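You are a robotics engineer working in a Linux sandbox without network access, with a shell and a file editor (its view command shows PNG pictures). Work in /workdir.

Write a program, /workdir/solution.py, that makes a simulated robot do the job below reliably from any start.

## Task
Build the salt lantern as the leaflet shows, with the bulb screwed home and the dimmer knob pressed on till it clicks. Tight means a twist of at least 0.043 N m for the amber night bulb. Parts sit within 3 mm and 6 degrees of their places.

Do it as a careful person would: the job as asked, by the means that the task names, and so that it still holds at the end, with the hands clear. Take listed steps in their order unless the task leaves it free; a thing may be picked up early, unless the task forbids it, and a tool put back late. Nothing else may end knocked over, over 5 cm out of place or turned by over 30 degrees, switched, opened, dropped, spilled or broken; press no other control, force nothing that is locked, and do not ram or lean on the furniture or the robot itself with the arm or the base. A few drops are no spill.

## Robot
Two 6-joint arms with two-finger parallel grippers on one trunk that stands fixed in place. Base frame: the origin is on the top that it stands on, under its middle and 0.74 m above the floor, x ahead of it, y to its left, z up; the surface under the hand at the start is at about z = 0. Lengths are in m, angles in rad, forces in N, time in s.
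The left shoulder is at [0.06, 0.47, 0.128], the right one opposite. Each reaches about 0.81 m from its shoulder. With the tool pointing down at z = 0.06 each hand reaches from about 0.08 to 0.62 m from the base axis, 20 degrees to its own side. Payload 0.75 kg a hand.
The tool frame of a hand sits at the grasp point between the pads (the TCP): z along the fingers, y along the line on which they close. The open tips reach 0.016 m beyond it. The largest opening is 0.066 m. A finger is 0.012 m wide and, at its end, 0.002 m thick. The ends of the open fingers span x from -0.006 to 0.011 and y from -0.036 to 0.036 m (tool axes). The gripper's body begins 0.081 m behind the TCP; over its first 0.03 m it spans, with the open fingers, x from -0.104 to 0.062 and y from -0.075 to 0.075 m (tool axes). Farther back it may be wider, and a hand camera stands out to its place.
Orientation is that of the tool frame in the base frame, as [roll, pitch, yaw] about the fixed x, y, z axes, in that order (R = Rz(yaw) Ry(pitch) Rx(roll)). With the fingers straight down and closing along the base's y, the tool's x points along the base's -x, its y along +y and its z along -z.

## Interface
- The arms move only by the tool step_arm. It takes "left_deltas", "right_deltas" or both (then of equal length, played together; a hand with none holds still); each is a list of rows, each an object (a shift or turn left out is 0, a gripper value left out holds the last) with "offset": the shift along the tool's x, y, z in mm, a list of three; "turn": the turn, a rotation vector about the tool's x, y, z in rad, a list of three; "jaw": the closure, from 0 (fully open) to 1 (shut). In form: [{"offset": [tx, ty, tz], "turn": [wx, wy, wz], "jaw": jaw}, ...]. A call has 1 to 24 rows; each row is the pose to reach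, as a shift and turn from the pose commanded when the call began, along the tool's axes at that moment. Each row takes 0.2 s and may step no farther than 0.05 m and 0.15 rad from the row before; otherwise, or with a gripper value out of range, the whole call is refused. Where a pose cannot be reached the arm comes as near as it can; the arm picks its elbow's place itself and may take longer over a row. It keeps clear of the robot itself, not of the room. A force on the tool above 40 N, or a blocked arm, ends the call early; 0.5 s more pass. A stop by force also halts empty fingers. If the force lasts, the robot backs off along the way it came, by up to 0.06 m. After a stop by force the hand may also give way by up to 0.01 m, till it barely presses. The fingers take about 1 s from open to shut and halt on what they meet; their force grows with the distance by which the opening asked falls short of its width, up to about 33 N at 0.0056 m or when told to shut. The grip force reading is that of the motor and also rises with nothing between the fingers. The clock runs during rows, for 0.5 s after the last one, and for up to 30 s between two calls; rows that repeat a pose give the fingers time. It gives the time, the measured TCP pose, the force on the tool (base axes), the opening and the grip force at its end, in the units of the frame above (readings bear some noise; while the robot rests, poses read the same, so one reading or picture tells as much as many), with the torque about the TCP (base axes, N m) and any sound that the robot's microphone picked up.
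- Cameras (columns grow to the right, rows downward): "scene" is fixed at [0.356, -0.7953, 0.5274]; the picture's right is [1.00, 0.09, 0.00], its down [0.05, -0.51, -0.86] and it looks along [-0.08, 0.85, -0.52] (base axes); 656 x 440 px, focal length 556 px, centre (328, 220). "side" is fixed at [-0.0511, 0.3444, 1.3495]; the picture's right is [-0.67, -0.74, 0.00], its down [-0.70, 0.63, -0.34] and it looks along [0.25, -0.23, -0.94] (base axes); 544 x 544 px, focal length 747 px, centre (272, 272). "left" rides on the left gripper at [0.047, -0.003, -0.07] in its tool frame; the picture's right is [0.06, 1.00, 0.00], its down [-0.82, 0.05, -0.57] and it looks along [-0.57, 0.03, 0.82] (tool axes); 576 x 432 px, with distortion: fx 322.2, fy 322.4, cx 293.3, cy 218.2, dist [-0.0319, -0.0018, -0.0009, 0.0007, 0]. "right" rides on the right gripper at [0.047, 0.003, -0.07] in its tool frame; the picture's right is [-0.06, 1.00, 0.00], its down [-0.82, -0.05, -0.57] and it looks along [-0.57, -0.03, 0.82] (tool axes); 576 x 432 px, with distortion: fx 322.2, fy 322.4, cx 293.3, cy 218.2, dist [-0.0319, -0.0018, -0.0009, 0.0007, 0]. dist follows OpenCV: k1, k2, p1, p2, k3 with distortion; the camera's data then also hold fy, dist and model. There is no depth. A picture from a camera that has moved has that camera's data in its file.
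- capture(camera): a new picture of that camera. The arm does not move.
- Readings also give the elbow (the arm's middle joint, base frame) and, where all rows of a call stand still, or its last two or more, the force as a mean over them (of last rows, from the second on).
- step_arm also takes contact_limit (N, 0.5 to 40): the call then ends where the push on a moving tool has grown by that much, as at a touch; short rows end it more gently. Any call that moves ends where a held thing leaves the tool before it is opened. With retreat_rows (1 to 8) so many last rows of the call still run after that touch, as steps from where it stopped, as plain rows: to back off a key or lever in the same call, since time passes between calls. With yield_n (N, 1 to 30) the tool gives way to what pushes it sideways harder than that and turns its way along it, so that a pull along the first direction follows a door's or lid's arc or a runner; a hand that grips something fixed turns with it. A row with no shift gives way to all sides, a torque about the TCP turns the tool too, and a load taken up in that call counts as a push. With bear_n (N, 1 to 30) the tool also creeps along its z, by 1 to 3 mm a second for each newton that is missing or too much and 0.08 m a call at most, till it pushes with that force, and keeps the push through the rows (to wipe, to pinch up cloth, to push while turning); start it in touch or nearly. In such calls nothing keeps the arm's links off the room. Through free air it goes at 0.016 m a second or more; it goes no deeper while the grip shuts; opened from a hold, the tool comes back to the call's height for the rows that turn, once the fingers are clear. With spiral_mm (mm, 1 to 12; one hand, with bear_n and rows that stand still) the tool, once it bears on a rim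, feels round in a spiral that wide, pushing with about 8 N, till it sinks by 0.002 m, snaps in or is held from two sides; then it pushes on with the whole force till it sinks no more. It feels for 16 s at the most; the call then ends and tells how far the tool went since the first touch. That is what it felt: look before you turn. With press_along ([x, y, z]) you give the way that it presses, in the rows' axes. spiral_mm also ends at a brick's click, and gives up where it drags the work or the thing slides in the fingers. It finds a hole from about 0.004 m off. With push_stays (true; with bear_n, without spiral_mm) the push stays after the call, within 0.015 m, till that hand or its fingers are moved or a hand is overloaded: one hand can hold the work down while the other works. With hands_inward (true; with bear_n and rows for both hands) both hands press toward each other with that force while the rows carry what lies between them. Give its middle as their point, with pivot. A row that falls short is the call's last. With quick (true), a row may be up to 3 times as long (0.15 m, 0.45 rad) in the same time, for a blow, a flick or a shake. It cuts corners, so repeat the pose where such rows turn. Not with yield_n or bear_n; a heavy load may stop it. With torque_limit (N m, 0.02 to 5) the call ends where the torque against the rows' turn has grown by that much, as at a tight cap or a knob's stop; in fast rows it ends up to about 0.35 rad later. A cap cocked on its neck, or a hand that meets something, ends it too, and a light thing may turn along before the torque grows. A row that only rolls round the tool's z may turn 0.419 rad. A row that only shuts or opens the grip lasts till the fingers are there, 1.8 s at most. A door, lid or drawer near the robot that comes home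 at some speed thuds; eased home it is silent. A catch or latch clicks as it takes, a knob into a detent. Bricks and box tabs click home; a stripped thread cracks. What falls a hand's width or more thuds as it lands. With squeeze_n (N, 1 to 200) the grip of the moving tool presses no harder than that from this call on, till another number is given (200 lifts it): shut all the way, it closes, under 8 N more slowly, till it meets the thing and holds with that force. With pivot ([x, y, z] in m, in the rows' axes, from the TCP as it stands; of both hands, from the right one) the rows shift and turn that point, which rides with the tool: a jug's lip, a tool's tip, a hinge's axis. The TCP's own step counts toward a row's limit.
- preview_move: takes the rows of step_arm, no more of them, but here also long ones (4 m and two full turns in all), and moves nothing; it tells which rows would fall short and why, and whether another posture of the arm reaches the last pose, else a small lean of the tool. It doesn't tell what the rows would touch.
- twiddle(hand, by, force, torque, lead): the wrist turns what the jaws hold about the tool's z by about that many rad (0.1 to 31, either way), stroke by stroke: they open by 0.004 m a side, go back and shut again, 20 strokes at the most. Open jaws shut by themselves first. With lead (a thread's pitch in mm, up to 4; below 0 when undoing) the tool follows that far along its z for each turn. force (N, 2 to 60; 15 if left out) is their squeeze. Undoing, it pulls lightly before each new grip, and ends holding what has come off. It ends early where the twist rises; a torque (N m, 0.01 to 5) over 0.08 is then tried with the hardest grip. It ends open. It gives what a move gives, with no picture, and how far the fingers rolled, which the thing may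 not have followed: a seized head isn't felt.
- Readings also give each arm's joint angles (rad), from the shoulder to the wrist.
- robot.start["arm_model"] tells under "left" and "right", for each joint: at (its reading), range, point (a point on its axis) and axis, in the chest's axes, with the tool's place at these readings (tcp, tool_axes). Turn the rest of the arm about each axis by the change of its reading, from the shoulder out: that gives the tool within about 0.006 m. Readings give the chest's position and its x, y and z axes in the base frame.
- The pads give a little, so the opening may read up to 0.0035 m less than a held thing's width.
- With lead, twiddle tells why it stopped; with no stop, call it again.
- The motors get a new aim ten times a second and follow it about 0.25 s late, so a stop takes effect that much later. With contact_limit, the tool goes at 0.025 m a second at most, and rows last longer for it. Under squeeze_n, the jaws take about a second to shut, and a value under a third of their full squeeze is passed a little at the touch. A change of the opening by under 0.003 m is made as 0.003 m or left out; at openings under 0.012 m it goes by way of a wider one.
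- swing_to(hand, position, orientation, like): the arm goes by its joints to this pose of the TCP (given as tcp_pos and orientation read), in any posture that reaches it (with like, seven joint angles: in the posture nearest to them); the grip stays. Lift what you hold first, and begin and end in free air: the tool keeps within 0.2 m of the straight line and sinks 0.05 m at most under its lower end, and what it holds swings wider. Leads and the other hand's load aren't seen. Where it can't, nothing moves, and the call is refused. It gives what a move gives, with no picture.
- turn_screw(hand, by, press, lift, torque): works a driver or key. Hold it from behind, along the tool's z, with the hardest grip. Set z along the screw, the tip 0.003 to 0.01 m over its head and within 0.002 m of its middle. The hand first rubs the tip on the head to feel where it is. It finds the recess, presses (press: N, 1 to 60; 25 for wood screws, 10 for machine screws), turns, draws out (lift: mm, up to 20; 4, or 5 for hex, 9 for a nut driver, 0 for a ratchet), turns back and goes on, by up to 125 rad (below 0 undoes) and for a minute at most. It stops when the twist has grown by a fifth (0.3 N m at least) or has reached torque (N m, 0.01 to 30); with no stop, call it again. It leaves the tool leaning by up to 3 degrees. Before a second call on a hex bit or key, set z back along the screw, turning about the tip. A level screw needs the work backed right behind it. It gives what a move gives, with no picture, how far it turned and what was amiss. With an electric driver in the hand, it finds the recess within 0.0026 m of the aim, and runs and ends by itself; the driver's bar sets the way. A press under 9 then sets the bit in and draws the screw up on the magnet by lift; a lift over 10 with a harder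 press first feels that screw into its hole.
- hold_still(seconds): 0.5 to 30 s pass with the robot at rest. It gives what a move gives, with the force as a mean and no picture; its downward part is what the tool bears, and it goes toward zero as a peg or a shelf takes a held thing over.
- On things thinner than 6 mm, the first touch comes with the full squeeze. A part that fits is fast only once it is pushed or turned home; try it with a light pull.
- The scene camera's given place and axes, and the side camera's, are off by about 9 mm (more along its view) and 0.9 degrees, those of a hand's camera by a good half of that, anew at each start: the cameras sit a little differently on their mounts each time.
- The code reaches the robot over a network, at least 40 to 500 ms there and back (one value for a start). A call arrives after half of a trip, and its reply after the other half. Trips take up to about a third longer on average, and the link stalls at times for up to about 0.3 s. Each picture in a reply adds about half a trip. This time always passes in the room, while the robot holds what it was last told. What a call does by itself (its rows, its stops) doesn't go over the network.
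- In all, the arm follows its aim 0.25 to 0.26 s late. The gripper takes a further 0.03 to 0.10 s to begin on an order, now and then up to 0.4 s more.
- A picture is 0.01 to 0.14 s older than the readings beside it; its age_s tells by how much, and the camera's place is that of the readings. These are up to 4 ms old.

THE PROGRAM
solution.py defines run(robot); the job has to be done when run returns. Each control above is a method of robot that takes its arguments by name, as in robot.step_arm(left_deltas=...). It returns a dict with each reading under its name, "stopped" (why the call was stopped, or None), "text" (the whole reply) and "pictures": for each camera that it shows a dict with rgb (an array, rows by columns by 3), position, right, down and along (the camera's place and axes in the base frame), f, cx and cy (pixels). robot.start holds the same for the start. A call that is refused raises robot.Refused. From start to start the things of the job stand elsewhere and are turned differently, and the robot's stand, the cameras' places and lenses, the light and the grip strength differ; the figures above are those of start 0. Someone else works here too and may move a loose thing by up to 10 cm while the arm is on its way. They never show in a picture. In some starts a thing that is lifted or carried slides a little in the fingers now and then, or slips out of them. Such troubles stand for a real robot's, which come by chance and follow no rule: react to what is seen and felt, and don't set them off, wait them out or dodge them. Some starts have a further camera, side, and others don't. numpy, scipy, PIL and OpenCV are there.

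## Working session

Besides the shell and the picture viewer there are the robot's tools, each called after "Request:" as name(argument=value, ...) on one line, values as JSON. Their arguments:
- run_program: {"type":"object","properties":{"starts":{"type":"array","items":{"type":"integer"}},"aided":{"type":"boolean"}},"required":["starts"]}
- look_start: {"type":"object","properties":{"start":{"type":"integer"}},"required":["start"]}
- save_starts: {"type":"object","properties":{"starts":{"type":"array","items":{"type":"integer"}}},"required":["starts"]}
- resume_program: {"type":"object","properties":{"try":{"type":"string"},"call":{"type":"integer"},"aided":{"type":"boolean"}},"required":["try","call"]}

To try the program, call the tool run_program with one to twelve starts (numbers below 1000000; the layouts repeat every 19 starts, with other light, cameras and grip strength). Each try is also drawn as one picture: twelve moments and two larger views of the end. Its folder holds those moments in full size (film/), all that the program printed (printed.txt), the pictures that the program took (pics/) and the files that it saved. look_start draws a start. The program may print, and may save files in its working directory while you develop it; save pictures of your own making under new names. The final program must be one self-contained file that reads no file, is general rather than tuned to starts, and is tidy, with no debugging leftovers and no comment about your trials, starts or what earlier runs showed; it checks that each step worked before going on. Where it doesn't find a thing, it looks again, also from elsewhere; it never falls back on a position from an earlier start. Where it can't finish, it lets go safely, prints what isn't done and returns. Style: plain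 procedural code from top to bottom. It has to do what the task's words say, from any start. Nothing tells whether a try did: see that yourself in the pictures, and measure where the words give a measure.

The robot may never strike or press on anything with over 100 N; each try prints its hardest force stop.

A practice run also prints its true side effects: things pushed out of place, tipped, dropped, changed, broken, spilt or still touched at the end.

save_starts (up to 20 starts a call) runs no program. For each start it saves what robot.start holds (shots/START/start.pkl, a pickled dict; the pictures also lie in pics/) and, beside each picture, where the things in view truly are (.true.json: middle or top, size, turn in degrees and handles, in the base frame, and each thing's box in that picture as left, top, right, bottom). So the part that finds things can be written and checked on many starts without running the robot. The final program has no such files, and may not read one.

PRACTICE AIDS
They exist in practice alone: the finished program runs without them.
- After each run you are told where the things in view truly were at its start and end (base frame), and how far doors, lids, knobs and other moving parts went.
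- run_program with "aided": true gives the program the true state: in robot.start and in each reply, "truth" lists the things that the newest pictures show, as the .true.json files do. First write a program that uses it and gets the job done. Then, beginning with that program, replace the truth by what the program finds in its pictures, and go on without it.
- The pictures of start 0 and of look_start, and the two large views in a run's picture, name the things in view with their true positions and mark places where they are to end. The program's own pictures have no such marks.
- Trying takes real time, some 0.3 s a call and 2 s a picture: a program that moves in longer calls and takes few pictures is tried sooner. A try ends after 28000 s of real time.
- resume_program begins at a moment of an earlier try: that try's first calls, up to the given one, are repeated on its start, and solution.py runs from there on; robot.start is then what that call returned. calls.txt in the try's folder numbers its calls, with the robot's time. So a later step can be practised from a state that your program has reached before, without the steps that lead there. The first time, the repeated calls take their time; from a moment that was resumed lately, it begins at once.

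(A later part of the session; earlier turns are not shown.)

```bash
cd /workdir; cat src/a_math.py src/b_edges.py
```

```text
import numpy as np
import cv2
from scipy.spatial.transform import Rotation

MM = 0.001
DEG = np.pi / 180
UP = np.array([0.0, 0.0, 1.0])


# ---------------------------------------------------------------- poses (4 x 4 matrices)

def unit(v):
    v = np.asarray(v, float)
    return v / (np.linalg.norm(v, axis=-1, keepdims=True) + 1e-12)


def wrap(angle, period=2 * np.pi):
    return (angle + period / 2) % period - period / 2


def rot(vector):
    return cv2.Rodrigues(np.asarray(vector, float))[0]


def rotvec(matrix):
    return Rotation.from_matrix(matrix).as_rotvec()


def spun(angle, axis):
    """Rotation matrices about the x, y or z axis (0, 1, 2)."""
    out = np.zeros(np.shape(angle) + (3, 3))
    i, j = (axis + 1) % 3, (axis + 2) % 3
    out[..., axis, axis] = 1
    out[..., i, i] = out[..., j, j] = np.cos(angle)
    out[..., j, i], out[..., i, j] = np.sin(angle), -np.sin(angle)
    return out


def pose(position=(0, 0, 0), axes=np.eye(3)):
    out = np.zeros(np.broadcast_shapes(np.shape(position)[:-1], np.shape(axes)[:-2]) + (4, 4))
    out[..., :3, :3], out[..., :3, 3], out[..., 3, 3] = axes, position, 1
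    return out


def shift(x=0.0, y=0.0, z=0.0):
    return pose((x, y, z))


def turn(x=0.0, y=0.0, z=0.0):
    return pose(axes=rot((x, y, z)))


def flat(x, y, z, yaw=0.0):
    return pose(np.stack(np.broadcast_arrays(x, y, z), -1), spun(yaw, 2))


def inv(T):
    return pose(-T[:3, :3].T @ T[:3, 3], T[:3, :3].T)


def apply(T, points):
    moved = np.asarray(points, float) @ np.swapaxes(T[..., :3, :3], -1, -2)
    return moved + (T[:3, 3] if T.ndim == 2 else T[..., None, :3, 3])


def nudge(six):
    return pose(six[:3], rot(six[3:]))


def six_of(T):
    return np.r_[T[:3, 3], rotvec(T[:3, :3])]


def yaw_of(T):
    return np.arctan2(T[1, 0], T[0, 0])


def lean_of(T):
    return np.arccos(np.clip(T[2, 2], -1, 1))


def blend(A, B, part):
    return A @ nudge(six_of(inv(A) @ B) * part)




def grid_of(*ranges):
    return [a.ravel() for a in np.meshgrid(*ranges, indexing='ij')]
# ---------------------------------------------------------------- shapes: edges to look for, solids that hide them

def edge(a, b, face, other, step=2.5 * MM):
    """Rows of point, tangent and the normals of the two faces that meet there."""
    a, b = np.asarray(a, float), np.asarray(b, float)
    count = int(np.clip(np.linalg.norm(b - a) / step + 0.37, 2, 40))
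    part = (np.arange(count)[:, None] + 0.75) / (count + 0.5)
    return np.hstack([a + part * (b - a), np.tile(np.r_[unit(b - a), face, other], (count, 1))])


def rectangle(x, y, wide, deep):
    return [(x + sx * wide / 2, y + sy * deep / 2) for sx, sy in ((-1, -1), (1, -1), (1, 1), (-1, 1))]


def prism(outline, low, high, step=2.5 * MM, foot=True):
    """The edges of an upright prism whose outline runs anticlockwise."""
    ring = np.array([(x, y, 0.0) for x, y in outline])
    out = unit(np.cross(np.roll(ring, -1, 0) - ring, UP))
    rows = []
    for i, (a, b) in enumerate(zip(ring, np.roll(ring, -1, 0))):
        rows.append(edge(a + high * UP, b + high * UP, UP, out[i], step))
        if foot:
            rows.append(edge(a + low * UP, b + low * UP, -UP, out[i], step))
        if np.cross(out[i - 1], out[i])[2] > 0:
            rows.append(edge(a + low * UP, a + high * UP, out[i - 1], out[i], 1.6 * step))
    return np.vstack(rows)


def pit(outline, z, step=2.5 * MM):
    """The rim of a hole with straight sides."""
    ring = np.array([(x, y, z) for x, y in outline])
    return np.vstack([edge(a, b, UP, UP, step) for a, b in zip(ring, np.roll(ring, -1, 0))])


def circle(x, y, z, radius, count):
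    """A round edge that is seen from above."""
    angle = (np.arange(count) + 0.5) * 2 * np.pi / count
    out = np.c_[np.cos(angle), np.sin(angle), np.zeros(count)]
    return np.hstack([np.array([x, y, z]) + radius * out, np.cross(UP, out), np.tile(np.r_[UP, UP], (count, 1))])


def lathe(x, y, profile, step=2 * MM):
    """A convex turned body, given as (radius, z): its corners and the spacing of the points on its contour."""
    angle = np.arange(48) * np.pi / 24
    return np.vstack([np.c_[x + r * np.cos(angle), y + r * np.sin(angle), np.full(48, z)] for r, z in profile]), step


def block(x, y, wide, deep, low, high, round_=False):
    return (x, y, (low + high) / 2, wide / 2, deep / 2, (high - low) / 2, round_)


def rod(x, y, radius, low, high):
    return block(x, y, 2 * radius, 2 * radius, low, high, True)


def shape(edges=(), solids=(), turned=()):
    return {'edges': np.vstack([np.zeros((0, 12)), *edges]), 'solids': np.array(solids, float).reshape(-1, 7),
            'turned': turned}


def outline_of(form, eye):
    """The points and tangents of a shape's edges and contours that face an eye, in the shape's axes."""
    rows = form['edges']
    ray = unit(eye - rows[:, :3])
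    a, b = (ray * rows[:, 6:9]).sum(1), (ray * rows[:, 9:12]).sum(1)
    low, high = np.minimum(a, b), np.maximum(a, b)
    rows = rows[(high > 0.04) & ~((low > 0) & (low < 0.09))]
    points, tangents = [rows[:, :3]], [rows[:, 3:6]]
    for corners, step in form['turned']:
        ahead = corners.mean(0) - eye
        side = unit(np.cross(ahead, (0.31, 0.53, 0.79)))
        plane = (corners - eye) @ np.column_stack([side, unit(np.cross(ahead, side))])
        plane *= ahead @ ahead / np.maximum((corners - eye) @ ahead, 1e-6)[:, None]
        hull = cv2.convexHull(np.float32(plane / MM), returnPoints=False).ravel()
        hull = np.r_[hull, hull[0]]
        run = np.r_[0, np.cumsum(np.linalg.norm(np.diff(plane[hull], axis=0), axis=1))]
        at = np.linspace(0, run[-1], int(np.clip(run[-1] / step, 8, 200)), endpoint=False) + step / 3
        points.append(np.column_stack([np.interp(at, run, corners[hull, k]) for k in range(3)]))
        tangents.append(unit(np.diff(corners[hull], axis=0))[np.minimum(np.searchsorted(run, at), len(run) - 1) - 1])
    return np.vstack(points), np.vstack(tangents)


def hidden_by(solids, points, eye, grow):
    """Which of the lines from the points to the eye cross one of the solids."""
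    if not len(solids) or not len(points):
        return np.zeros(len(points), bool)
    start = points[:, None, :] - solids[None, :, :3]
    way = (eye - points)[:, None, :] + 1e-12
    half = np.maximum(solids[None, :, 3:6] + grow, 1e-5)
    t0, t1 = (-half - start) / way, (half - start) / way
    enter, leave = np.minimum(t0, t1).max(2), np.maximum(t0, t1).min(2)
    a = (way[..., :2] ** 2).sum(2)
    b = (way[..., :2] * start[..., :2]).sum(2)
    root = b * b - a * ((start[..., :2] ** 2).sum(2) - half[..., 0] ** 2)
    width = np.sqrt(np.maximum(root, 0))
    is_round = solids[None, :, 6] > 0
    enter = np.where(is_round, np.maximum(enter, (-b - width) / a), enter)
    leave = np.where(is_round, np.minimum(leave, (-b + width) / a), leave)
    return (np.maximum(enter, 0) < np.minimum(leave, 1)).any(1)


# ---------------------------------------------------------------- pictures

def make_view(picture):
    rgb = np.asarray(picture['rgb'])
    image = cv2.GaussianBlur(rgb.astype(np.float32), (0, 0), 0.6)
    axes = np.column_stack([picture['right'], picture['down'], picture['along']]).astype(float)
    u, _, v = np.linalg.svd(axes)
    return {'rgb': rgb, 'image': image, 'given': pose(picture['position'], u @ v),
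            'focal': np.array([picture['f'], picture.get('fy', picture['f'])], float),
            'centre': np.array([picture['cx'], picture['cy']], float) - 0.5,
            'dist': np.asarray(picture.get('dist', np.zeros(5)), float),
            'blind': np.zeros(rgb.shape[:2], np.uint8)}


def project(view, points):
    """Pixels of points given in the camera's axes."""
    xy = points[..., :2] / np.maximum(points[..., 2:], 1e-3)
    k1, k2, p1, p2, k3 = view['dist'][:5]
    x, y = xy[..., 0], xy[..., 1]
    r2 = np.minimum(x * x + y * y, 2.0)
    gain = 1 + r2 * (k1 + r2 * (k2 + r2 * k3))
    bent = np.stack([x * gain + 2 * p1 * x * y + p2 * (r2 + 2 * x * x),
                     y * gain + 2 * p2 * x * y + p1 * (r2 + 2 * y * y)], -1)
    return bent * view['focal'] + view['centre']


def rays(view, pixels):
    """Directions, in the camera's axes and at depth one, of pixels."""
    pixels = np.asarray(pixels, float)
    out = np.concatenate([(pixels - view['centre']) / view['focal'], np.ones(pixels.shape[:-1] + (1,))], -1)
    for _ in range(4):
        out[..., :2] += (pixels - project(view, out)) / view['focal']
    return out


def on_level(view, camera, pixels, z):
    way = rays(view, pixels) @ camera[:3, :3].T
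    return camera[:3, 3] + way * ((z - camera[2, 3]) / np.minimum(way[..., 2:], -1e-3))


def in_sight(view, pixels, border=4):
    high, wide = view['blind'].shape
    x, y = np.rint(np.clip(pixels[..., 0], -9, 9999)).astype(int), np.rint(np.clip(pixels[..., 1], -9, 9999)).astype(int)
    inside = (x >= border) & (x < wide - border) & (y >= border) & (y < high - border)
    return inside & (view['blind'][np.clip(y, 0, high - 1), np.clip(x, 0, wide - 1)] == 0)


def sample(image, pixels):
    grid = pixels.astype(np.float32).reshape(len(pixels), -1, 2)
    values = cv2.remap(image, grid[..., 0], grid[..., 1], cv2.INTER_LINEAR, borderMode=cv2.BORDER_REPLICATE)
    return values.reshape(pixels.shape[:-1] + image.shape[2:])


def edge_peaks(view, pixels, normals, reach):
    """Across each expected edge: the offsets of the colour steps within reach, and how clear each is."""
    steps = np.arange(-reach - 2, reach + 3)
    along = np.c_[-normals[:, 1], normals[:, 0]]
    grid = (pixels[:, None, None] + steps[None, :, None, None] * normals[:, None, None]
            + np.array([-1.5, 0, 1.5])[None, None, :, None] * along[:, None, None])
    colours = sample(view['image'], grid)
    line = colours.mean(2)
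    across = np.linalg.norm(line[:, 2:] - line[:, :-2], axis=2) / 2
    sideways = np.linalg.norm(colours[:, 1:-1, 2] - colours[:, 1:-1, 0], axis=2) / 3
    before, here, after = across[:, :-2], across[:, 1:-1], across[:, 2:]
    offsets = steps[2:-2] + np.clip(0.5 * (before - after) / np.minimum(before - 2 * here + after, -1e-6), -0.5, 0.5)
    contrast = np.maximum(here - 1.2, 0) / (line[:, 2:-2].mean(2) + 40)
    clear = contrast ** 2 / (contrast ** 2 + 0.04 ** 2) * np.exp(-(sideways[:, 1:-1] / (0.5 * here + 0.5)) ** 2)
    clear = clear * ((here >= before) & (here > after))
    best = np.argsort(-clear, axis=1)[:, :5]
    return np.take_along_axis(offsets, best, 1), np.take_along_axis(clear, best, 1)


# ---------------------------------------------------------------- fitting shapes to pictures
# A scene maps names to frames. A frame has a pose 'at' in its parent's axes, an expected pose 'guess',
# the doubt of that guess along and about its own axes (0 holds it), and perhaps a shape.

def frame(at, doubt=0.0, form=None, parent=None, use=1.0):
    return {'at': at.copy(), 'guess': at.copy(), 'doubt': np.zeros(6) + doubt, 'form': form,
            'parent': parent, 'use': use}


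def doubt_of(across, along, lean, spin):
    """A doubt from millimetres across and along z, and degrees of lean and of spin about z."""
    return np.array([across * MM, across * MM, along * MM, lean * DEG, lean * DEG, spin * DEG])


def chain(scene, name):
    return [] if name is None else [name] + chain(scene, scene[name]['parent'])


def world_of(scene, name):
    return np.eye(4) if name is None else world_of(scene, scene[name]['parent']) @ scene[name]['at']


def visible_edges(scene, camera_name, view):
    """For each shape in use: its unhidden edge points (own axes), their pixels and normals in the picture."""
    camera = world_of(scene, camera_name)
    things = {n: inv(camera) @ world_of(scene, n) for n, f in scene.items()
              if f['form'] is not None and n not in chain(scene, camera_name)}
    backs = {n: inv(T) for n, T in things.items()}
    found = {}
    for name, T in things.items():
        if not scene[name]['use'] or scene[name].get('only in', camera_name) != camera_name:
            continue
        points, tangents = outline_of(scene[name]['form'], backs[name][:3, 3])
        seen = apply(T, points)
        pixels = project(view, seen)
        way = project(view, apply(T, points + tangents * 1e-4)) - pixels
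        keep = (seen[:, 2] > 0.02) & in_sight(view, pixels)
        keep &= np.linalg.norm(way, axis=1) * seen[:, 2] / view['focal'][0] > 0.12e-4
        for other, back in backs.items():
            if keep.any():
                keep[keep] = ~hidden_by(scene[other]['form']['solids'], apply(back, seen[keep]), back[:3, 3],
                                        -0.3 * MM if other == name else -0.1 * MM)
        if keep.any():
            way = unit(way[keep])
            found[name] = (points[keep], pixels[keep], np.c_[way[:, 1], -way[:, 0]])
    return found


def match(scene, views, reach):
    pairs = []
    for camera_name, view in views.items():
        for name, (points, pixels, normals) in visible_edges(scene, camera_name, view).items():
            offsets, clear = edge_peaks(view, pixels, normals, reach)
            pairs.append({'camera': camera_name, 'name': name, 'points': points, 'normals': normals,
                          'steps': (pixels * normals).sum(1)[:, None] + offsets, 'clear': clear})
    return pairs


def misfit(scene, views, pair, blur):
    """Per edge point: how far the likeliest colour step lies from it, and the belief in that step."""
    camera = world_of(scene, pair['camera'])
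    spots = apply(world_of(scene, pair['name']), pair['points'])
    seen = apply(inv(camera), spots)
    gaps = pair['steps'] - (project(views[pair['camera']], seen) * pair['normals']).sum(1)[:, None]
    odds = pair['clear'] * np.exp(-0.5 * (gaps / blur) ** 2)
    total = odds.sum(1)
    return (odds * gaps).sum(1) / (total + 1e-9), total / (total + 0.15), spots, seen, camera


def fit(scene, views, reaches=(8, 4, 3)):
    """Moves the doubted frames till their shapes' edges lie on the colour steps of the pictures.
    Leaves in each frame its 'support' (the share of its edge points that found a step), the 'count' of
    these points and the 'spread' (covariance) that is left."""
    free = [n for n, f in scene.items() if f['doubt'].any()]
    slot = {n: slice(6 * i, 6 * i + 6) for i, n in enumerate(free)}
    stiffness = np.concatenate([1 / np.maximum(scene[n]['doubt'], 1e-7) ** 2 for n in free] + [np.zeros(0)])
    normal, pairs = np.diag(stiffness), []
    for reach in reaches:
        pairs = match(scene, views, reach)
        for blur in np.geomspace(reach / 2, max(0.8, reach / 5), 4) if free else ():
            normal = np.diag(stiffness)
            pull = -stiffness * np.concatenate([six_of(inv(scene[n]['guess']) @ scene[n]['at']) for n in free])
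            frames = {n: world_of(scene, n) for n in free}
            for pair in pairs:
                gap, belief, spots, seen, camera = misfit(scene, views, pair, blur)
                slope = pair['normals'] * views[pair['camera']]['focal'] / seen[:, 2:]
                slope = np.c_[slope, -(slope * seen[:, :2]).sum(1) / seen[:, 2]] @ camera[:3, :3].T
                rows = np.zeros((len(gap), len(stiffness)))
                for sign, end in ((1, pair['name']), (-1, pair['camera'])):
                    for n in chain(scene, end):
                        if n in slot:
                            R, origin = frames[n][:3, :3], frames[n][:3, 3]
                            rows[:, slot[n]] += sign * np.hstack([slope @ R, np.cross(spots - origin, slope) @ R])
                weight = belief * scene[pair['name']]['use'] / (0.7 + 0.5 * blur) ** 2
                normal += rows.T @ (rows * weight[:, None])
                pull += rows.T @ (weight * gap)
            step = np.linalg.solve(normal, pull)
            for n in free:
                scene[n]['at'] = scene[n]['at'] @ nudge(step[slot[n]])
    spread = np.linalg.inv(normal) if free else None
    for name, f in scene.items():
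        beliefs = [misfit(scene, views, p, 0.9)[1] for p in pairs if name in (p['name'], p['camera'])]
        beliefs = np.concatenate(beliefs + [np.zeros(0)])
        f['count'] = len(beliefs)
        f['support'] = float((beliefs > 0.5).mean()) if len(beliefs) else 0.0
        f['spread'] = spread[slot[name], slot[name]] if name in slot else np.zeros((6, 6))


def edge_maps(view, slack):
    """For eight directions, a picture of how clear an edge of that direction lies within slack pixels."""
    key = ('maps', slack)
    if key not in view:
        smooth = cv2.GaussianBlur(view['image'], (0, 0), 0.8)
        dx, dy = cv2.Sobel(smooth, cv2.CV_32F, 1, 0) / 8, cv2.Sobel(smooth, cv2.CV_32F, 0, 1) / 8
        xx, yy, xy = (dx * dx).sum(2), (dy * dy).sum(2), (dx * dy).sum(2)
        contrast = np.maximum(np.sqrt(xx + yy) - 1, 0) / (smooth.mean(2) + 40)
        clear = contrast ** 2 / (contrast ** 2 + 0.05 ** 2) * (view['blind'] == 0)
        angle = 0.5 * np.arctan2(2 * xy, xx - yy)
        maps = []
        for k in range(8):
            layer = (clear * np.exp(-(wrap(angle - k * np.pi / 8, np.pi) / 0.3) ** 2)).astype(np.float32)
            layer = cv2.dilate(layer, np.ones((slack | 1, slack | 1), np.uint8))
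            layer = cv2.GaussianBlur(layer, (0, 0), 0.4 * slack)
            layer -= cv2.blur(layer, (8 * slack + 15, 8 * slack + 15))
            layer[view['blind'] > 0] = 0
            maps.append(np.pad(layer[1:-1, 1:-1], 1))
        view[key] = np.array(maps)
    return view[key]


def edge_score(view, pixels, normals, slack):
    """The mean clearness of edges at the pixels, over the last axis of points."""
    maps = edge_maps(view, slack)
    bins = np.rint(np.arctan2(normals[..., 1], normals[..., 0]) / (np.pi / 8)).astype(int) % 8
    x = np.clip(pixels[..., 0] + 0.5, 0, maps.shape[2] - 1).astype(int)
    y = np.clip(pixels[..., 1] + 0.5, 0, maps.shape[1] - 1).astype(int)
    return maps[bins, y, x].mean(-1)


def best_few(scores, places, apart, count):
    """The indices of the highest scores whose places lie apart."""
    scores, picks = scores.astype(float), []
    while len(picks) < count and np.isfinite(scores.max()):
        picks.append(int(scores.argmax()))
        scores[np.linalg.norm(places - places[picks[-1]], axis=1) < apart] = -np.inf
    return picks


def camera_guesses(scene, camera_name, view, span, roll, count=3):
    """Turns of a camera, by up to span pixels and roll, that lay the scene's edges on those of its picture."""
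    found = visible_edges(scene, camera_name, view)
    if not found:
        return [np.eye(4)]
    pixels, normals = (np.vstack([f[i] for f in found.values()]) for i in (1, 2))
    every = max(1, len(pixels) // 260)
    ways, normals = rays(view, pixels[::every]), normals[::every]
    steps = np.arange(-span, span + 1, 3) / view['focal'][0]
    rolls = np.linspace(-roll, roll, 2 * int(roll / (1.2 * DEG)) + 1)
    turns = np.stack(np.meshgrid(steps, steps, rolls), -1).reshape(-1, 3)
    scores = np.concatenate([edge_score(view, project(view, ways @ Rotation.from_rotvec(part).as_matrix()), normals, 3)
                             for part in np.array_split(turns, len(turns) // 1000 + 1)])
    return [turn(*turns[i]) for i in best_few(scores, turns * (1, 1, 0.4), 7 / view['focal'][0], count)]




def from_above(view, camera, z, xs, ys):
    """The picture laid on the level z."""
    x, y = np.meshgrid(xs, ys)
    seen = apply(inv(camera), np.stack([x, y, np.full_like(x, z)], -1))
    pixels = project(view, seen)
    return {'image': sample(view['image'], pixels), 'blind': np.uint8(~in_sight(view, pixels) | (seen[..., 2] < 0.05))}


def search(view, camera, marks, z, yaws, area, count, slack=3, cell=2 * MM):
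    """The level poses at height z, within the area (x and y from, to), at which the marks (rows of edge point and
    tangent) lie best on the edges of the picture."""
    rim = int(np.hypot(marks[:, 0], marks[:, 1]).max() / cell) + 2
    xs, ys = (np.arange(low - rim * cell, high + rim * cell, cell) for low, high in (area[:2], area[2:]))
    levels = np.round(marks[:, 2], 3)
    maps = {level: edge_maps(from_above(view, camera, z + level, xs, ys), slack) for level in set(levels)}
    high, wide = len(ys) - 2 * rim, len(xs) - 2 * rim
    found = []
    for yaw in yaws:
        cells = np.rint(marks[:, :3] @ spun(yaw, 2).T / cell).astype(int) + rim
        bins = np.rint((np.arctan2(marks[:, 4], marks[:, 3]) + yaw + np.pi / 2) / (np.pi / 8)).astype(int) % 8
        total = np.zeros((high, wide), np.float32)
        for (i, j, _), k, level in zip(cells, bins, levels):
            total += maps[level][k, j:j + high, i:i + wide]
        for _ in range(count):
            _, score, _, (i, j) = cv2.minMaxLoc(total)
            found.append((score, xs[i + rim], ys[j + rim], yaw))
            cv2.circle(total, (i, j), 6, -1e3, -1)
    score, x, y, yaw = np.array(found).T
    places = np.c_[x, y, 0.04 * np.cos(yaw), 0.04 * np.sin(yaw)]
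    return [flat(x[i], y[i], z, yaw[i]) for i in best_few(score, places, 0.012, count)]
```

```bash
cd /workdir; cat src/c_parts.py src/d_arm.py
```

```text
# ---------------------------------------------------------------- the kit
# The board's axes: x away from the robot, origin under the mat's middle. The plinth's origin is the foot of its
# socket. Every other part has its origin in the middle of its underside and stands along z as it is built in.

CORNERS = ((1, -1), (1, 1), (-1, 1), (-1, -1))
MAT_TOP = 0.006
RACK_TOP = 0.021
PLINTH_HIGH = 0.030
POST_REACH = 0.054
HOLE_DEEP = 0.014
POST_HIGH = 0.116
TILE_HIGH = 0.100
ROOF_HIGH = 0.012
SOCKET_HIGH = 0.026
SHAFT_AT = -0.096
SHAFT_HIGH = 0.0075
STAND_AT = (-0.080, -0.145)
POSTS_AT = [(0.050 + 0.035 * a, -0.185 + 0.035 * b) for a, b in CORNERS]
TILES_AT = [(x, 0.175) for x in (-0.075, -0.025, 0.025, 0.075)]
ROOF_AT = (-0.020, 0.335, 0.020)


def board_shape():
    blocks = [(0.050, -0.185, 0.120, 0.120), (*STAND_AT, 0.040, 0.040), (0.0, 0.175, 0.190, 0.120)]
    return shape([pit(rectangle(0, 0, 0.280, 0.840), MAT_TOP), circle(*STAND_AT, RACK_TOP, 0.0073, 12)]
                 + [prism(rectangle(*b), MAT_TOP, RACK_TOP, 4 * MM, False) for b in blocks]
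                 + [pit(rectangle(*at, 0.0294, 0.0294), RACK_TOP, 4 * MM) for at in POSTS_AT],
                 [block(*b, 0, RACK_TOP) for b in blocks] + [block(0, 0, 0.280, 0.840, 0, MAT_TOP)])


def plinth_shape():
    slab = (0, -0.018, 0.164, 0.200)
    return shape([prism(rectangle(*slab), -PLINTH_HIGH, 0, 4 * MM, False), circle(0, 0, SOCKET_HIGH, 0.0073, 16)]
                 + [pit(rectangle(a * POST_REACH, b * POST_REACH, 0.0272, 0.0272), 0) for a, b in CORNERS],
                 [block(*slab, -PLINTH_HIGH, 0), rod(0, 0, 0.0102, 0, SOCKET_HIGH),
                  rod(0, SHAFT_AT, 0.0027, 0, SHAFT_HIGH)],
                 [lathe(0, 0, [(0.0102, 0), (0.0102, SOCKET_HIGH)], 3 * MM),
                  lathe(0, SHAFT_AT, [(0.0027, 0), (0.0027, SHAFT_HIGH)])])


def post_shape():
    """Its grooves open to -x and +y."""
    w, near, far, deep, top = 0.013, -0.0045, 0.0089, 0.005, POST_HIGH
    outline = [(-w, -w), (w, -w), (w, w), (far, w), (far, w - deep), (near, w - deep), (near, w),
               (-w, w), (-w, -near), (deep - w, -near), (deep - w, -far), (-w, -far)]
    return shape([prism(outline, 0, top, 2.7 * MM)],
                 [block(deep / 2, -deep / 2, 2 * w - deep, 2 * w - deep, 0, top),
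                  block((near - w) / 2, (w - near) / 2, w + near, w + near, 0, top),
                  block((w + far) / 2, 0, w - far, 2 * w, 0, top), block(0, -(w + far) / 2, 2 * w, w - far, 0, top),
                  rod(0, 0, 0.004, top, top + 0.010)],
                 [lathe(0, 0, [(0.004, top), (0.004, top + 0.010)], 2.6 * MM)])


def tile_shape():
    return shape([prism(rectangle(0, 0, 0.012, 0.090), 0, TILE_HIGH, 3 * MM)], [block(0, 0, 0.012, 0.090, 0, TILE_HIGH)])


def roof_shape():
    return shape([prism(rectangle(0, 0, 0.146, 0.146), 0, ROOF_HIGH, 4 * MM), circle(0, 0, ROOF_HIGH, 0.0216, 30)]
                 + [circle(a * POST_REACH, b * POST_REACH, ROOF_HIGH, 0.0046, 10) for a, b in CORNERS],
                 [block(0, 0, 0.146, 0.146, 0, ROOF_HIGH)])


def leaflet_shape(wide=0.210):
    """It leans back from its lower edge, which runs along y."""
    back, high = 0.180, 0.268
    face = unit((-high, 0, back))
    ring = [(0, -wide, 0), (0, wide, 0), (back, wide, high), (back, -wide, high)]
    return shape([edge(a, b, face, face) for a, b in zip(ring, ring[1:] + ring[:1])],
                 [block(back * (1 + k / 12) / 2, 0, back * (1 - k / 12), 2 * wide, high * (k - 1) / 12, high * k / 12)
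                  for k in range(1, 12)])


def knob_shape():
    return shape([circle(0, 0, 0.016, 0.0116, 30)], [rod(0, 0, 0.0127, 0, 0.015)],
                 [lathe(0, 0, MM * np.array([(12.4, 0.5), (12.9, 1.5), (12.9, 14.6), (11.6, 16)]))])


def reflector_shape():
    return shape([circle(0, 0, 0.012, 0.022, 36), circle(0, 0, 0.004, 0.011, 22)], [rod(0, 0, 0.026, 0, 0.004)],
                 [lathe(0, 0, [(0.026, 0), (0.026, 0.012)], 2.5 * MM)])


BULB_GLASS = MM * np.array([(10.5, 14.2), (13.1, 22), (13.1, 46.8), (11.2, 54), (7.1, 58), (1.3, 60)])


def bulb_shape():
    return shape([], [rod(0, 0, 0.010, 0.015, 0.054), rod(0, 0, 0.0124, 0.022, 0.047), rod(0, 0, 0.0055, 0, 0.059)],
                 [lathe(0, 0, BULB_GLASS, 1.7 * MM), lathe(0, 0, MM * np.array([(3, 0), (6.5, 2), (6.5, 20)]), 3 * MM)])


def dome_shape():
    return shape([], [rod(0, 0, 0.0262, 0.005, 0.021), rod(0, 0, 0.019, 0, 0.035), rod(0, 0, 0.010, 0, 0.040)],
                 [lathe(0, 0, MM * np.array([(26.3, 4.5), (27.1, 12), (27.1, 19), (25.3, 27), (19, 36.5), (11, 41), (0, 42)]))])


SHAPES = {'board': board_shape(), 'plinth': plinth_shape(), 'post': post_shape(), 'tile': tile_shape(),
          'roof': roof_shape(), 'leaflet': leaflet_shape(), 'knob': knob_shape(), 'reflector': reflector_shape(),
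          'bulb': bulb_shape(), 'dome': dome_shape()}


def kind_of(name):
    return name.split()[0]
# ---------------------------------------------------------------- the arms' geometry

HANDS = ('right', 'left')
OTHER = {'right': 'left', 'left': 'right'}
SHOULDER = {'right': np.array([0.06, -0.47, 0.128]), 'left': np.array([0.06, 0.47, 0.128])}
UPPER_ARM = np.array([0.05955, 0.0, 0.3])
FOREARM = 0.3
WRIST_TO_TCP = 0.1998
WIDEST = 0.066
LOWEST = np.array([-2.4, -1.1, 0.42, -2.4, 0.2, -2.95])
HIGHEST = np.array([2.4, 1.17, 2.7, 2.4, 2.12, 2.95])


def links_of(hand, q):
    """The elbow, the wrist and the tool's pose at these joint angles."""
    upper = spun(q[..., 0], 2) @ spun(q[..., 1], 1)
    fore = upper @ spun(q[..., 2], 1)
    axes = fore @ spun(q[..., 3], 2) @ spun(q[..., 4], 1) @ spun(q[..., 5], 2)
    elbow = SHOULDER[hand] + upper @ UPPER_ARM
    wrist = elbow + FOREARM * fore[..., 2]
    return elbow, wrist, pose(wrist + WRIST_TO_TCP * axes[..., 2], axes)


def joints_of(hand, tool):
    """The joint angles of a tool pose, elbow up and wrist bent forward; out of reach, the arm is straight."""
    wrist = tool[..., :3, 3] - WRIST_TO_TCP * tool[..., :3, 2] - SHOULDER[hand]
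    upper, kink = np.linalg.norm(UPPER_ARM), np.arctan2(UPPER_ARM[0], UPPER_ARM[2])
    bend = np.arccos(np.clip(((wrist ** 2).sum(-1) - upper ** 2 - FOREARM ** 2) / (2 * upper * FOREARM), -1, 1))
    waist = np.arctan2(wrist[..., 1], wrist[..., 0])
    lift = (np.arctan2(np.hypot(wrist[..., 0], wrist[..., 1]), wrist[..., 2]) - kink
            - np.arctan2(FOREARM * np.sin(bend), upper + FOREARM * np.cos(bend)))
    rest = np.swapaxes(spun(waist, 2) @ spun(lift + bend + kink, 1), -1, -2) @ tool[..., :3, :3]
    return np.stack([waist, lift, bend + kink, np.arctan2(rest[..., 1, 2], rest[..., 0, 2]),
                     np.arccos(np.clip(rest[..., 2, 2], -1, 1)), np.arctan2(rest[..., 2, 1], -rest[..., 2, 0])], -1)


def strain_of(q):
    """A cost for joint angles near their limits, infinite beyond them."""
    room = np.minimum(q - LOWEST, HIGHEST - q)
    cost = (np.maximum(0, 1 - room / (0.3, 0.1, 0.4, 0.8, 0.25, 0.15)) ** 2).sum(-1)
    return np.where(room.min(-1) > 0, cost, np.inf)


# ---------------------------------------------------------------- where the hands truly are
# The motors' readings are off by some degrees. job['fix'] holds, for each arm, the offsets of its joints, of its
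# base, of its tool and a rest that holds only near the last posture seen; then the board's x, y and yaw.
# Every picture in which a hand's camera finds known things corrects it (a Kalman filter).

FIX_OF = {'right': slice(0, 24), 'left': slice(24, 48)}
LOCAL_DOUBT = doubt_of(0.4, 0.4, 0.12, 0.12)
ARM_DOUBT = np.r_[0.02, 0.02, 0.04, 0.05, 0.04, 0.05, doubt_of(4, 3, 0.6, 0.3), doubt_of(1.5, 2, 0.4, 0.4), LOCAL_DOUBT]


def fix_parts(fix, hand):
    joints, base, tool, local = fix[FIX_OF[hand]].reshape(4, 6)
    return joints, pose(SHOULDER[hand]) @ nudge(base) @ pose(-SHOULDER[hand]), nudge(tool + local)


def true_links(fix, hand, q):
    joints, base, tool = fix_parts(fix, hand)
    elbow, wrist, read = links_of(hand, q + joints)
    return apply(base, elbow), apply(base, wrist), base @ read @ tool


def true_tool(job, hand, q=None):
    return true_links(job['fix'], hand, job[hand]['q'] if q is None else q)[2]


def joints_to(job, hand, target):
    """The readings at which the tool truly has this pose."""
    joints, base, tool = fix_parts(job['fix'], hand)
    return joints_of(hand, inv(base) @ target @ inv(tool)) - joints


def over_board(fix, hand, q):
    return inv(flat(fix[48], fix[49], 0.0, fix[50])) @ true_links(fix, hand, q)[2]


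def fix_slopes(fix, hand, q):
    back = inv(over_board(fix, hand, q))
    slopes = np.zeros((6, len(fix)))
    for i in np.r_[FIX_OF[hand], 48:51]:
        slopes[:, i] = six_of(back @ over_board(fix + 1e-5 * (np.arange(len(fix)) == i), hand, q)) / 1e-5
    return slopes


def age_fix(job, hand):
    """Lets the local part of the fix fade with the way that the arm has gone since it was last seen."""
    arm = job[hand]
    keep = 0.95 * np.exp(-0.5 * (np.linalg.norm(arm['q'] - arm['seen at']) / 0.4) ** 2)
    local = np.arange(FIX_OF[hand].stop - 6, FIX_OF[hand].stop)
    job['fix'][local] *= keep
    job['spread'][local] *= keep
    job['spread'][:, local] *= keep
    job['spread'][local, local] += (1 - keep ** 2) * LOCAL_DOUBT ** 2
    arm['seen at'] = arm['q']


def tool_doubt(job, hand):
    slopes = fix_slopes(job['fix'], hand, job[hand]['q'])
    return np.sqrt(np.diag(slopes @ job['spread'] @ slopes.T))


def correct_fix(job, hand, seen, spread):
    """Takes in a sighting of the tool's pose over the board, unless it is too far from what was expected."""
    noise = 3 * spread + np.diag(doubt_of(0.15, 0.15, 0.06, 0.06) ** 2)
    fix, q = job['fix'], job[hand]['q']
    for _ in range(3):
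        slopes = fix_slopes(fix, hand, q)
        news = six_of(inv(over_board(fix, hand, q)) @ seen) + slopes @ (fix - job['fix'])
        weight = np.linalg.inv(slopes @ job['spread'] @ slopes.T + noise)
        gain = job['spread'] @ slopes.T @ weight
        fix = job['fix'] + gain @ news
    surprise = news @ weight @ news
    if surprise < 60:
        job['fix'], job['spread'] = fix, job['spread'] - gain @ slopes @ job['spread']
    return surprise < 60


# ---------------------------------------------------------------- the arms' bulk

FINGER_BALLS = MM * np.array([(-1, 2, 14, 2.5), (6, 2, 14, 2.5), (-3, 5, 2, 5), (7, 5, 2, 5), (-7, 9, -12, 7.5),
                              (8, 9, -12, 7.5), (-11, 13, -28, 10), (8, 13, -28, 10), (-16, 18, -48, 13),
                              (8, 18, -48, 13), (-22, 24, -70, 16), (8, 24, -70, 16)])
BODY_BALLS = MM * np.array([(x, y, -97, 18) for x in (-28, 0, 28) for y in (-58, -29, 0, 29, 58)]
                           + [(50, -12, -82, 18), (50, 12, -82, 18), (-88, 0, -110, 29), (-58, 0, -115, 26),
                              (0, 0, -135, 45), (0, 0, -170, 42), (0, 0, -200, 42)])


def hand_balls(gap):
    """Balls (x, y, z, radius in the tool's axes) that fill the fingers and the gripper's body."""
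    finger = FINGER_BALLS + (0, gap / 2, 0, 0)
    return np.vstack([finger, finger * (1, -1, 1, 1), BODY_BALLS])


def hand_shape(gap):
    steps = MM * np.array([(2, 3, 15, 7, 2, 16), (0, 7, 28, 14, -14, 2), (-2, 13, 40, 22, -38, -14),
                           (-5, 23, 62, 38, -81, -38)])
    fingers = [block(x, side * (gap / 2 + y), *rest) for x, y, *rest in steps for side in (-1, 1)]
    return shape(solids=fingers + [block(0, 0, 0.090, 0.150, -0.115, -0.081), block(0.050, 0, 0.036, 0.056, -0.100, -0.064),
                                   block(-0.075, 0, 0.076, 0.050, -0.138, -0.086), rod(0, 0, 0.045, -0.240, -0.115)])


def limb(start, end, radius):
    along = unit(end - start)
    across = unit(np.cross(along, (0.1, 0.9, 0.3)))
    return frame(pose(start, np.column_stack([across, np.cross(along, across), along])), use=0,
                 form=shape(solids=[rod(0, 0, radius, -radius, np.linalg.norm(end - start) + radius)]))


def place_arms(job):
    """Brings the board and the arms in the scene up to date."""
    scene = job['scene']
    if 'board' in scene:
        scene['board']['at'] = flat(job['fix'][48], job['fix'][49], 0.0, job['fix'][50])
    for hand in HANDS:
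        elbow, wrist, tool = true_links(job['fix'], hand, job[hand]['q'])
        scene[hand] = frame(tool, form=hand_shape(job[hand]['gap']), use=0)
        scene[hand + ' eye'] = frame(job[hand]['mount'], parent=hand)
        scene[hand + ' forearm'] = limb(elbow, wrist, 0.04)
        scene[hand + ' upper arm'] = limb(SHOULDER[hand], elbow, 0.05)
```

```bash
cd /workdir; cat src/e_move.py
```

```text
# ---------------------------------------------------------------- moving
# Friction makes each joint rest short of its aim. An arm keeps its 'aim' (what the motors were told) and the 'lags'
# that it has met lately: reading less aim, in one row after going back and in one after going forth.

USUAL_LAGS = np.array([[3.5, 24.0, 14.0, 2.0, 3.0, 2.5], [-3.5, 4.0, -1.0, -2.0, -3.0, -2.5]]) * 1e-3
STIFFNESS = np.array([100.0, 330.0, 250.0, 40.0, 80.0, 40.0])


def read_tool(reply, hand):
    return pose(reply[hand + '_tcp_pos'], Rotation.from_euler('xyz', reply[hand + '_orientation']).as_matrix())


def take_in(job, reply):
    job['reply'] = reply
    for hand in HANDS:
        job[hand]['q'] = joints_of(hand, read_tool(reply, hand))
        job[hand]['gap'] = reply[hand + '_finger_gap']
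    place_arms(job)
    return reply


def lose_aim(job, hand):
    """After a call that ended by itself, the motors' aim is only roughly known."""
    job[hand].update(aim=job[hand]['q'], lags=USUAL_LAGS.copy(), lost=True)


def renew_aim(job, hand):
    """Makes the motors' aim known again, in free air."""
    arm = job[hand]
    tool = links_of(hand, arm['q'])[2]
    lose_aim(job, hand)
    take_in(job, job['robot'].swing_to(hand=hand, position=tool[:3, 3].tolist(), like=job['reply'][hand + '_joint angles'],
                                       orientation=Rotation.from_matrix(tool[:3, :3]).as_euler('xyz').tolist()))
    arm['lost'] = False


def send(job, hand, aims, jaw=None, **options):
    """Plays joint aims as rows. Tells whether all of them ran."""
    arm = job[hand]
    for first in range(0, len(aims), 24):
        part = np.array(aims[first:first + 24])
        steps = inv(links_of(hand, arm['aim'])[2]) @ links_of(hand, part)[2]
        rows = [{'offset': (s[:3, 3] / MM).tolist(), 'turn': rotvec(s[:3, :3]).tolist()} for s in steps]
        if jaw is not None:
            rows[0]['jaw'] = float(jaw)
        reply = take_in(job, job['robot'].step_arm(**{hand + '_deltas': rows}, **options))
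        arm['aim'] = part[-1]
        if reply['stopped']:
            lose_aim(job, hand)
            return False
    return True


def in_steps(hand, start, end, stride):
    """Joint angles from start to end, so close that the tool goes at most stride a step."""
    tools = links_of(hand, np.linspace(start, end, 9))[2]
    moves = np.linalg.norm(np.diff(tools[:, :3, 3], axis=0), axis=1).max()
    turns = np.linalg.norm(rotvec(np.swapaxes(tools[:-1, :3, :3], 1, 2) @ tools[1:, :3, :3]), axis=1).max()
    return np.linspace(start, end, int(8 * max(moves / stride, turns / min(0.115, 5 * stride))) + 2)[1:]


def glide(job, hand, goals, stride=0.03, rest=1, free=True, **options):
    """Goes through these readings, making up for the joints' friction. In free air it learns the lags at the end."""
    arm = job[hand]
    at, aims, way, lag = arm['q'], [arm['aim']], np.zeros(6), arm['q'] - arm['aim']
    for goal in goals:
        moves = np.abs(goal - at) > 0.8e-3
        way = np.where(moves, np.sign(goal - at), way)
        lag = np.where(moves, np.where(way > 0, arm['lags'][1], arm['lags'][0]), lag)
        steps = in_steps(hand, at, goal, stride) - lag
        aims += list(in_steps(hand, aims[-1], steps[0], 0.045)) + list(steps[1:])
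        at = goal
    last = aims.pop()
    if np.abs(last - aims[-1]).max() > 0.02:
        aims += [last + part * (aims[-1] - last) for part in (0.4, 0.12)]
    done = send(job, hand, aims[1:] + [last] * (1 + rest), **options)
    if done and free:
        if np.abs(arm['q'] - arm['aim']).max() > 0.08:
            lose_aim(job, hand)
            return False
        arm['lags'] += 0.75 * (arm['q'] - arm['aim'] - arm['lags']) * np.array([way < 0, way > 0])
    return done


def slide(job, hand, target, stride=0.01, **options):
    """Takes the tool straight to a true pose."""
    start = true_tool(job, hand)
    count = int(np.linalg.norm(target[:3, 3] - start[:3, 3]) / 0.02) + 1
    goals = joints_to(job, hand, np.array([blend(start, target, (k + 1) / count) for k in range(count)]))
    return glide(job, hand, goals, stride, **options)


def slopes_of(measure, q):
    return np.column_stack([(measure(q + 1e-5 * step) - measure(q)) / 1e-5 for step in np.eye(6)])


def steer(job, hand, target, tip, within=0.3 * MM, tries=5):
    """Swings the hand about its wrist, whose joints move finest, till the tip (a point in the tool's axes) is over
    where the target would put it, and the heading is the target's."""
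    def error(q):
        tool = true_tool(job, hand, q)
        return np.r_[(apply(tool, tip) - apply(target, tip))[:2], 0.05 * rotvec(tool[:3, :3] @ target[:3, :3].T)[2]]

    for _ in range(tries):
        q = job[hand]['q']
        if np.linalg.norm(error(q)) < within:
            break
        slopes = slopes_of(error, q) * (0, 0, 0, 1, 1, 1)
        step = slopes.T @ np.linalg.solve(slopes @ slopes.T + 1e-4 * np.eye(3), error(q))
        glide(job, hand, [q - np.clip(step, -0.03, 0.03)])


def bear_down(job, hand, force, tip, rows=5):
    """Adds this much push, straight down at the tip, to what the arm exerts. It keeps the arm from pushing aside."""
    arm = job[hand]
    give = -force * slopes_of(lambda q: apply(true_tool(job, hand, q), tip), arm['q'])[2] / STIFFNESS
    return send(job, hand, [arm['aim'] + give * min(1, (k + 1) / rows) for k in range(rows + 2)])


def set_jaw(job, hand, gap, **options):
    send(job, hand, [job[hand]['aim']] * 2, jaw=np.clip(1 - gap / WIDEST, 0, 1), **options)


# ---------------------------------------------------------------- keeping clear

def room_shape():
    return shape(solids=[block(0.3, 0, 3, 3, -1, 0), rod(0, 0, 0.05, 0, 0.05), block(-0.06, 0, 0.17, 0.09, 0, 0.6),
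                         block(0.04, -0.47, 0.24, 0.21, 0, 0.025), block(0.04, 0.47, 0.24, 0.21, 0, 0.025),
                         block(0.3, 1.13, 3, 1, 0, 2), block(1.2, 0, 1, 3, 0, 2)])


def obstacles(job, hand, without=()):
    """The solids of everything but this arm, what it holds and the things named."""
    scene, rows = job['scene'], []
    for name, f in scene.items():
        if f['form'] is not None and name not in without and kind_of(chain(scene, name)[-1]) != hand:
            T = world_of(scene, name)
            wider = 0.012 if kind_of(name) in HANDS else f.get('margin', 0.0)
            rows += [np.r_[apply(T, s[:3]), T[:3, :3].ravel(), s[3:6] + wider, s[6]] for s in f['form']['solids']]
    return np.array(rows)


def depth_to(solids, points):
    """The distance from each point to the nearest solid."""
    axes = solids[:, 3:12].reshape(-1, 3, 3)
    local = np.abs((points @ axes.transpose(1, 0, 2).reshape(3, -1)).reshape(len(points), -1, 3)
                   - np.einsum('mi,mij->mj', solids[:, :3], axes))
    out = local - solids[:, 12:15]
    is_round = solids[:, 15] > 0
    out[:, is_round, 0] = np.hypot(local[:, is_round, 0], local[:, is_round, 1]) - solids[is_round, 12]
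    out[:, is_round, 1] = -1
    return (np.sqrt((np.maximum(out, 0) ** 2).sum(2)) + np.minimum(out.max(2), 0)).min(1)


def load_balls(job, hand):
    """Balls that cover what the hand holds, in the tool's axes."""
    balls = [np.zeros((0, 4))]
    for f in job['scene'].values():
        if f['parent'] == hand and f['form'] is not None:
            solids = f['form']['solids']
            low, high = (solids[:, :3] - solids[:, 3:6]).min(0), (solids[:, :3] + solids[:, 3:6]).max(0)
            points = np.column_stack(grid_of(*[np.linspace(a, b, int((b - a) / 0.03) + 2) for a, b in zip(low, high)]))
            balls.append(np.c_[apply(f['at'], points), np.full(len(points), 0.004)])
    return np.vstack(balls)


def clearances(job, hand, q, solids, balls):
    """For each row of joint angles, how near the arm with these balls on its tool comes to the solids."""
    elbow, wrist, tool = true_links(job['fix'], hand, np.atleast_2d(q))
    crook = SHOULDER[hand] + spun(np.atleast_2d(q)[:, 0], 2) @ spun(np.atleast_2d(q)[:, 1], 1) @ (UPPER_ARM * UP)
    limbs = np.stack([wrist + part * (elbow - wrist) for part in np.linspace(0.15, 1, 6)] + [crook], 1)
    points = np.concatenate([apply(tool, balls[:, :3]), limbs], 1)
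    radii = np.r_[balls[:, 3], np.full(7, 0.045)]
    return (depth_to(solids, points.reshape(-1, 3)).reshape(len(points), -1) - radii).min(1)


def find_route(job, hand, goal):
    """Joint angles to go through that keep clear of everything, or None."""
    start = job[hand]['q']
    solids = obstacles(job, hand)
    balls = np.vstack([hand_balls(job[hand]['gap']), load_balls(job, hand)])
    at_start, at_goal = clearances(job, hand, np.array([start, goal]), solids, balls)

    def is_free(a, b):
        steps = in_steps(hand, a, b, 0.015)
        tcp = links_of(hand, np.vstack([steps, start, goal]))[2][:, :3, 3]
        need = np.minimum(at_start + 0.25 * np.linalg.norm(tcp[:-2] - tcp[-2], axis=1),
                          at_goal + 0.25 * np.linalg.norm(tcp[:-2] - tcp[-1], axis=1))
        need = np.minimum(need - 0.002, 0.025)
        return all((clearances(job, hand, steps[k::4], solids, balls) > need[k::4]).all()
                   for k in range(min(4, len(steps))))

    def raised(q):
        tool = true_tool(job, hand, q)
        inward = unit((SHOULDER[hand] - tool[:3, 3]) * (1, 1, 0))
        ups = [joints_to(job, hand, pose(rise * (UP + part * inward)) @ tool)
               for rise in (0.03, 0.07, 0.12, 0.18) for part in (0, 0.5, 1.2)]
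        return [q] + [up for up in ups if np.isfinite(strain_of(up)) and is_free(q, up)]

    if is_free(start, goal):
        return [goal]
    pairs = [(a, b) for a in raised(start) for b in raised(goal)]
    pairs.sort(key=lambda p: np.abs(p[0] - start).sum() + np.abs(p[1] - goal).sum())
    for a, b in pairs[1:60]:
        if is_free(a, b):
            return [a, b, goal]
    for _ in range(200):
        a, b = pairs[job['dice'].integers(len(pairs))]
        via = (a + b) / 2 + job['dice'].normal((0, -0.3, 0, 0, 0, 0), 0.35)
        if np.isfinite(strain_of(via)) and is_free(a, via) and is_free(via, b):
            return [a, via, b, goal]
    return None


def travel(job, hand, goal, **options):
    """Goes round everything to these readings. Tells whether it got there."""
    for _ in range(2):
        if job[hand]['lost']:
            renew_aim(job, hand)
        route = find_route(job, hand, goal)
        if route is None:
            return False
        job[hand]['lags'] = (job[hand]['lags'] + USUAL_LAGS) / 2
        if glide(job, hand, route, rest=2, **options):
            return True
    return False
```

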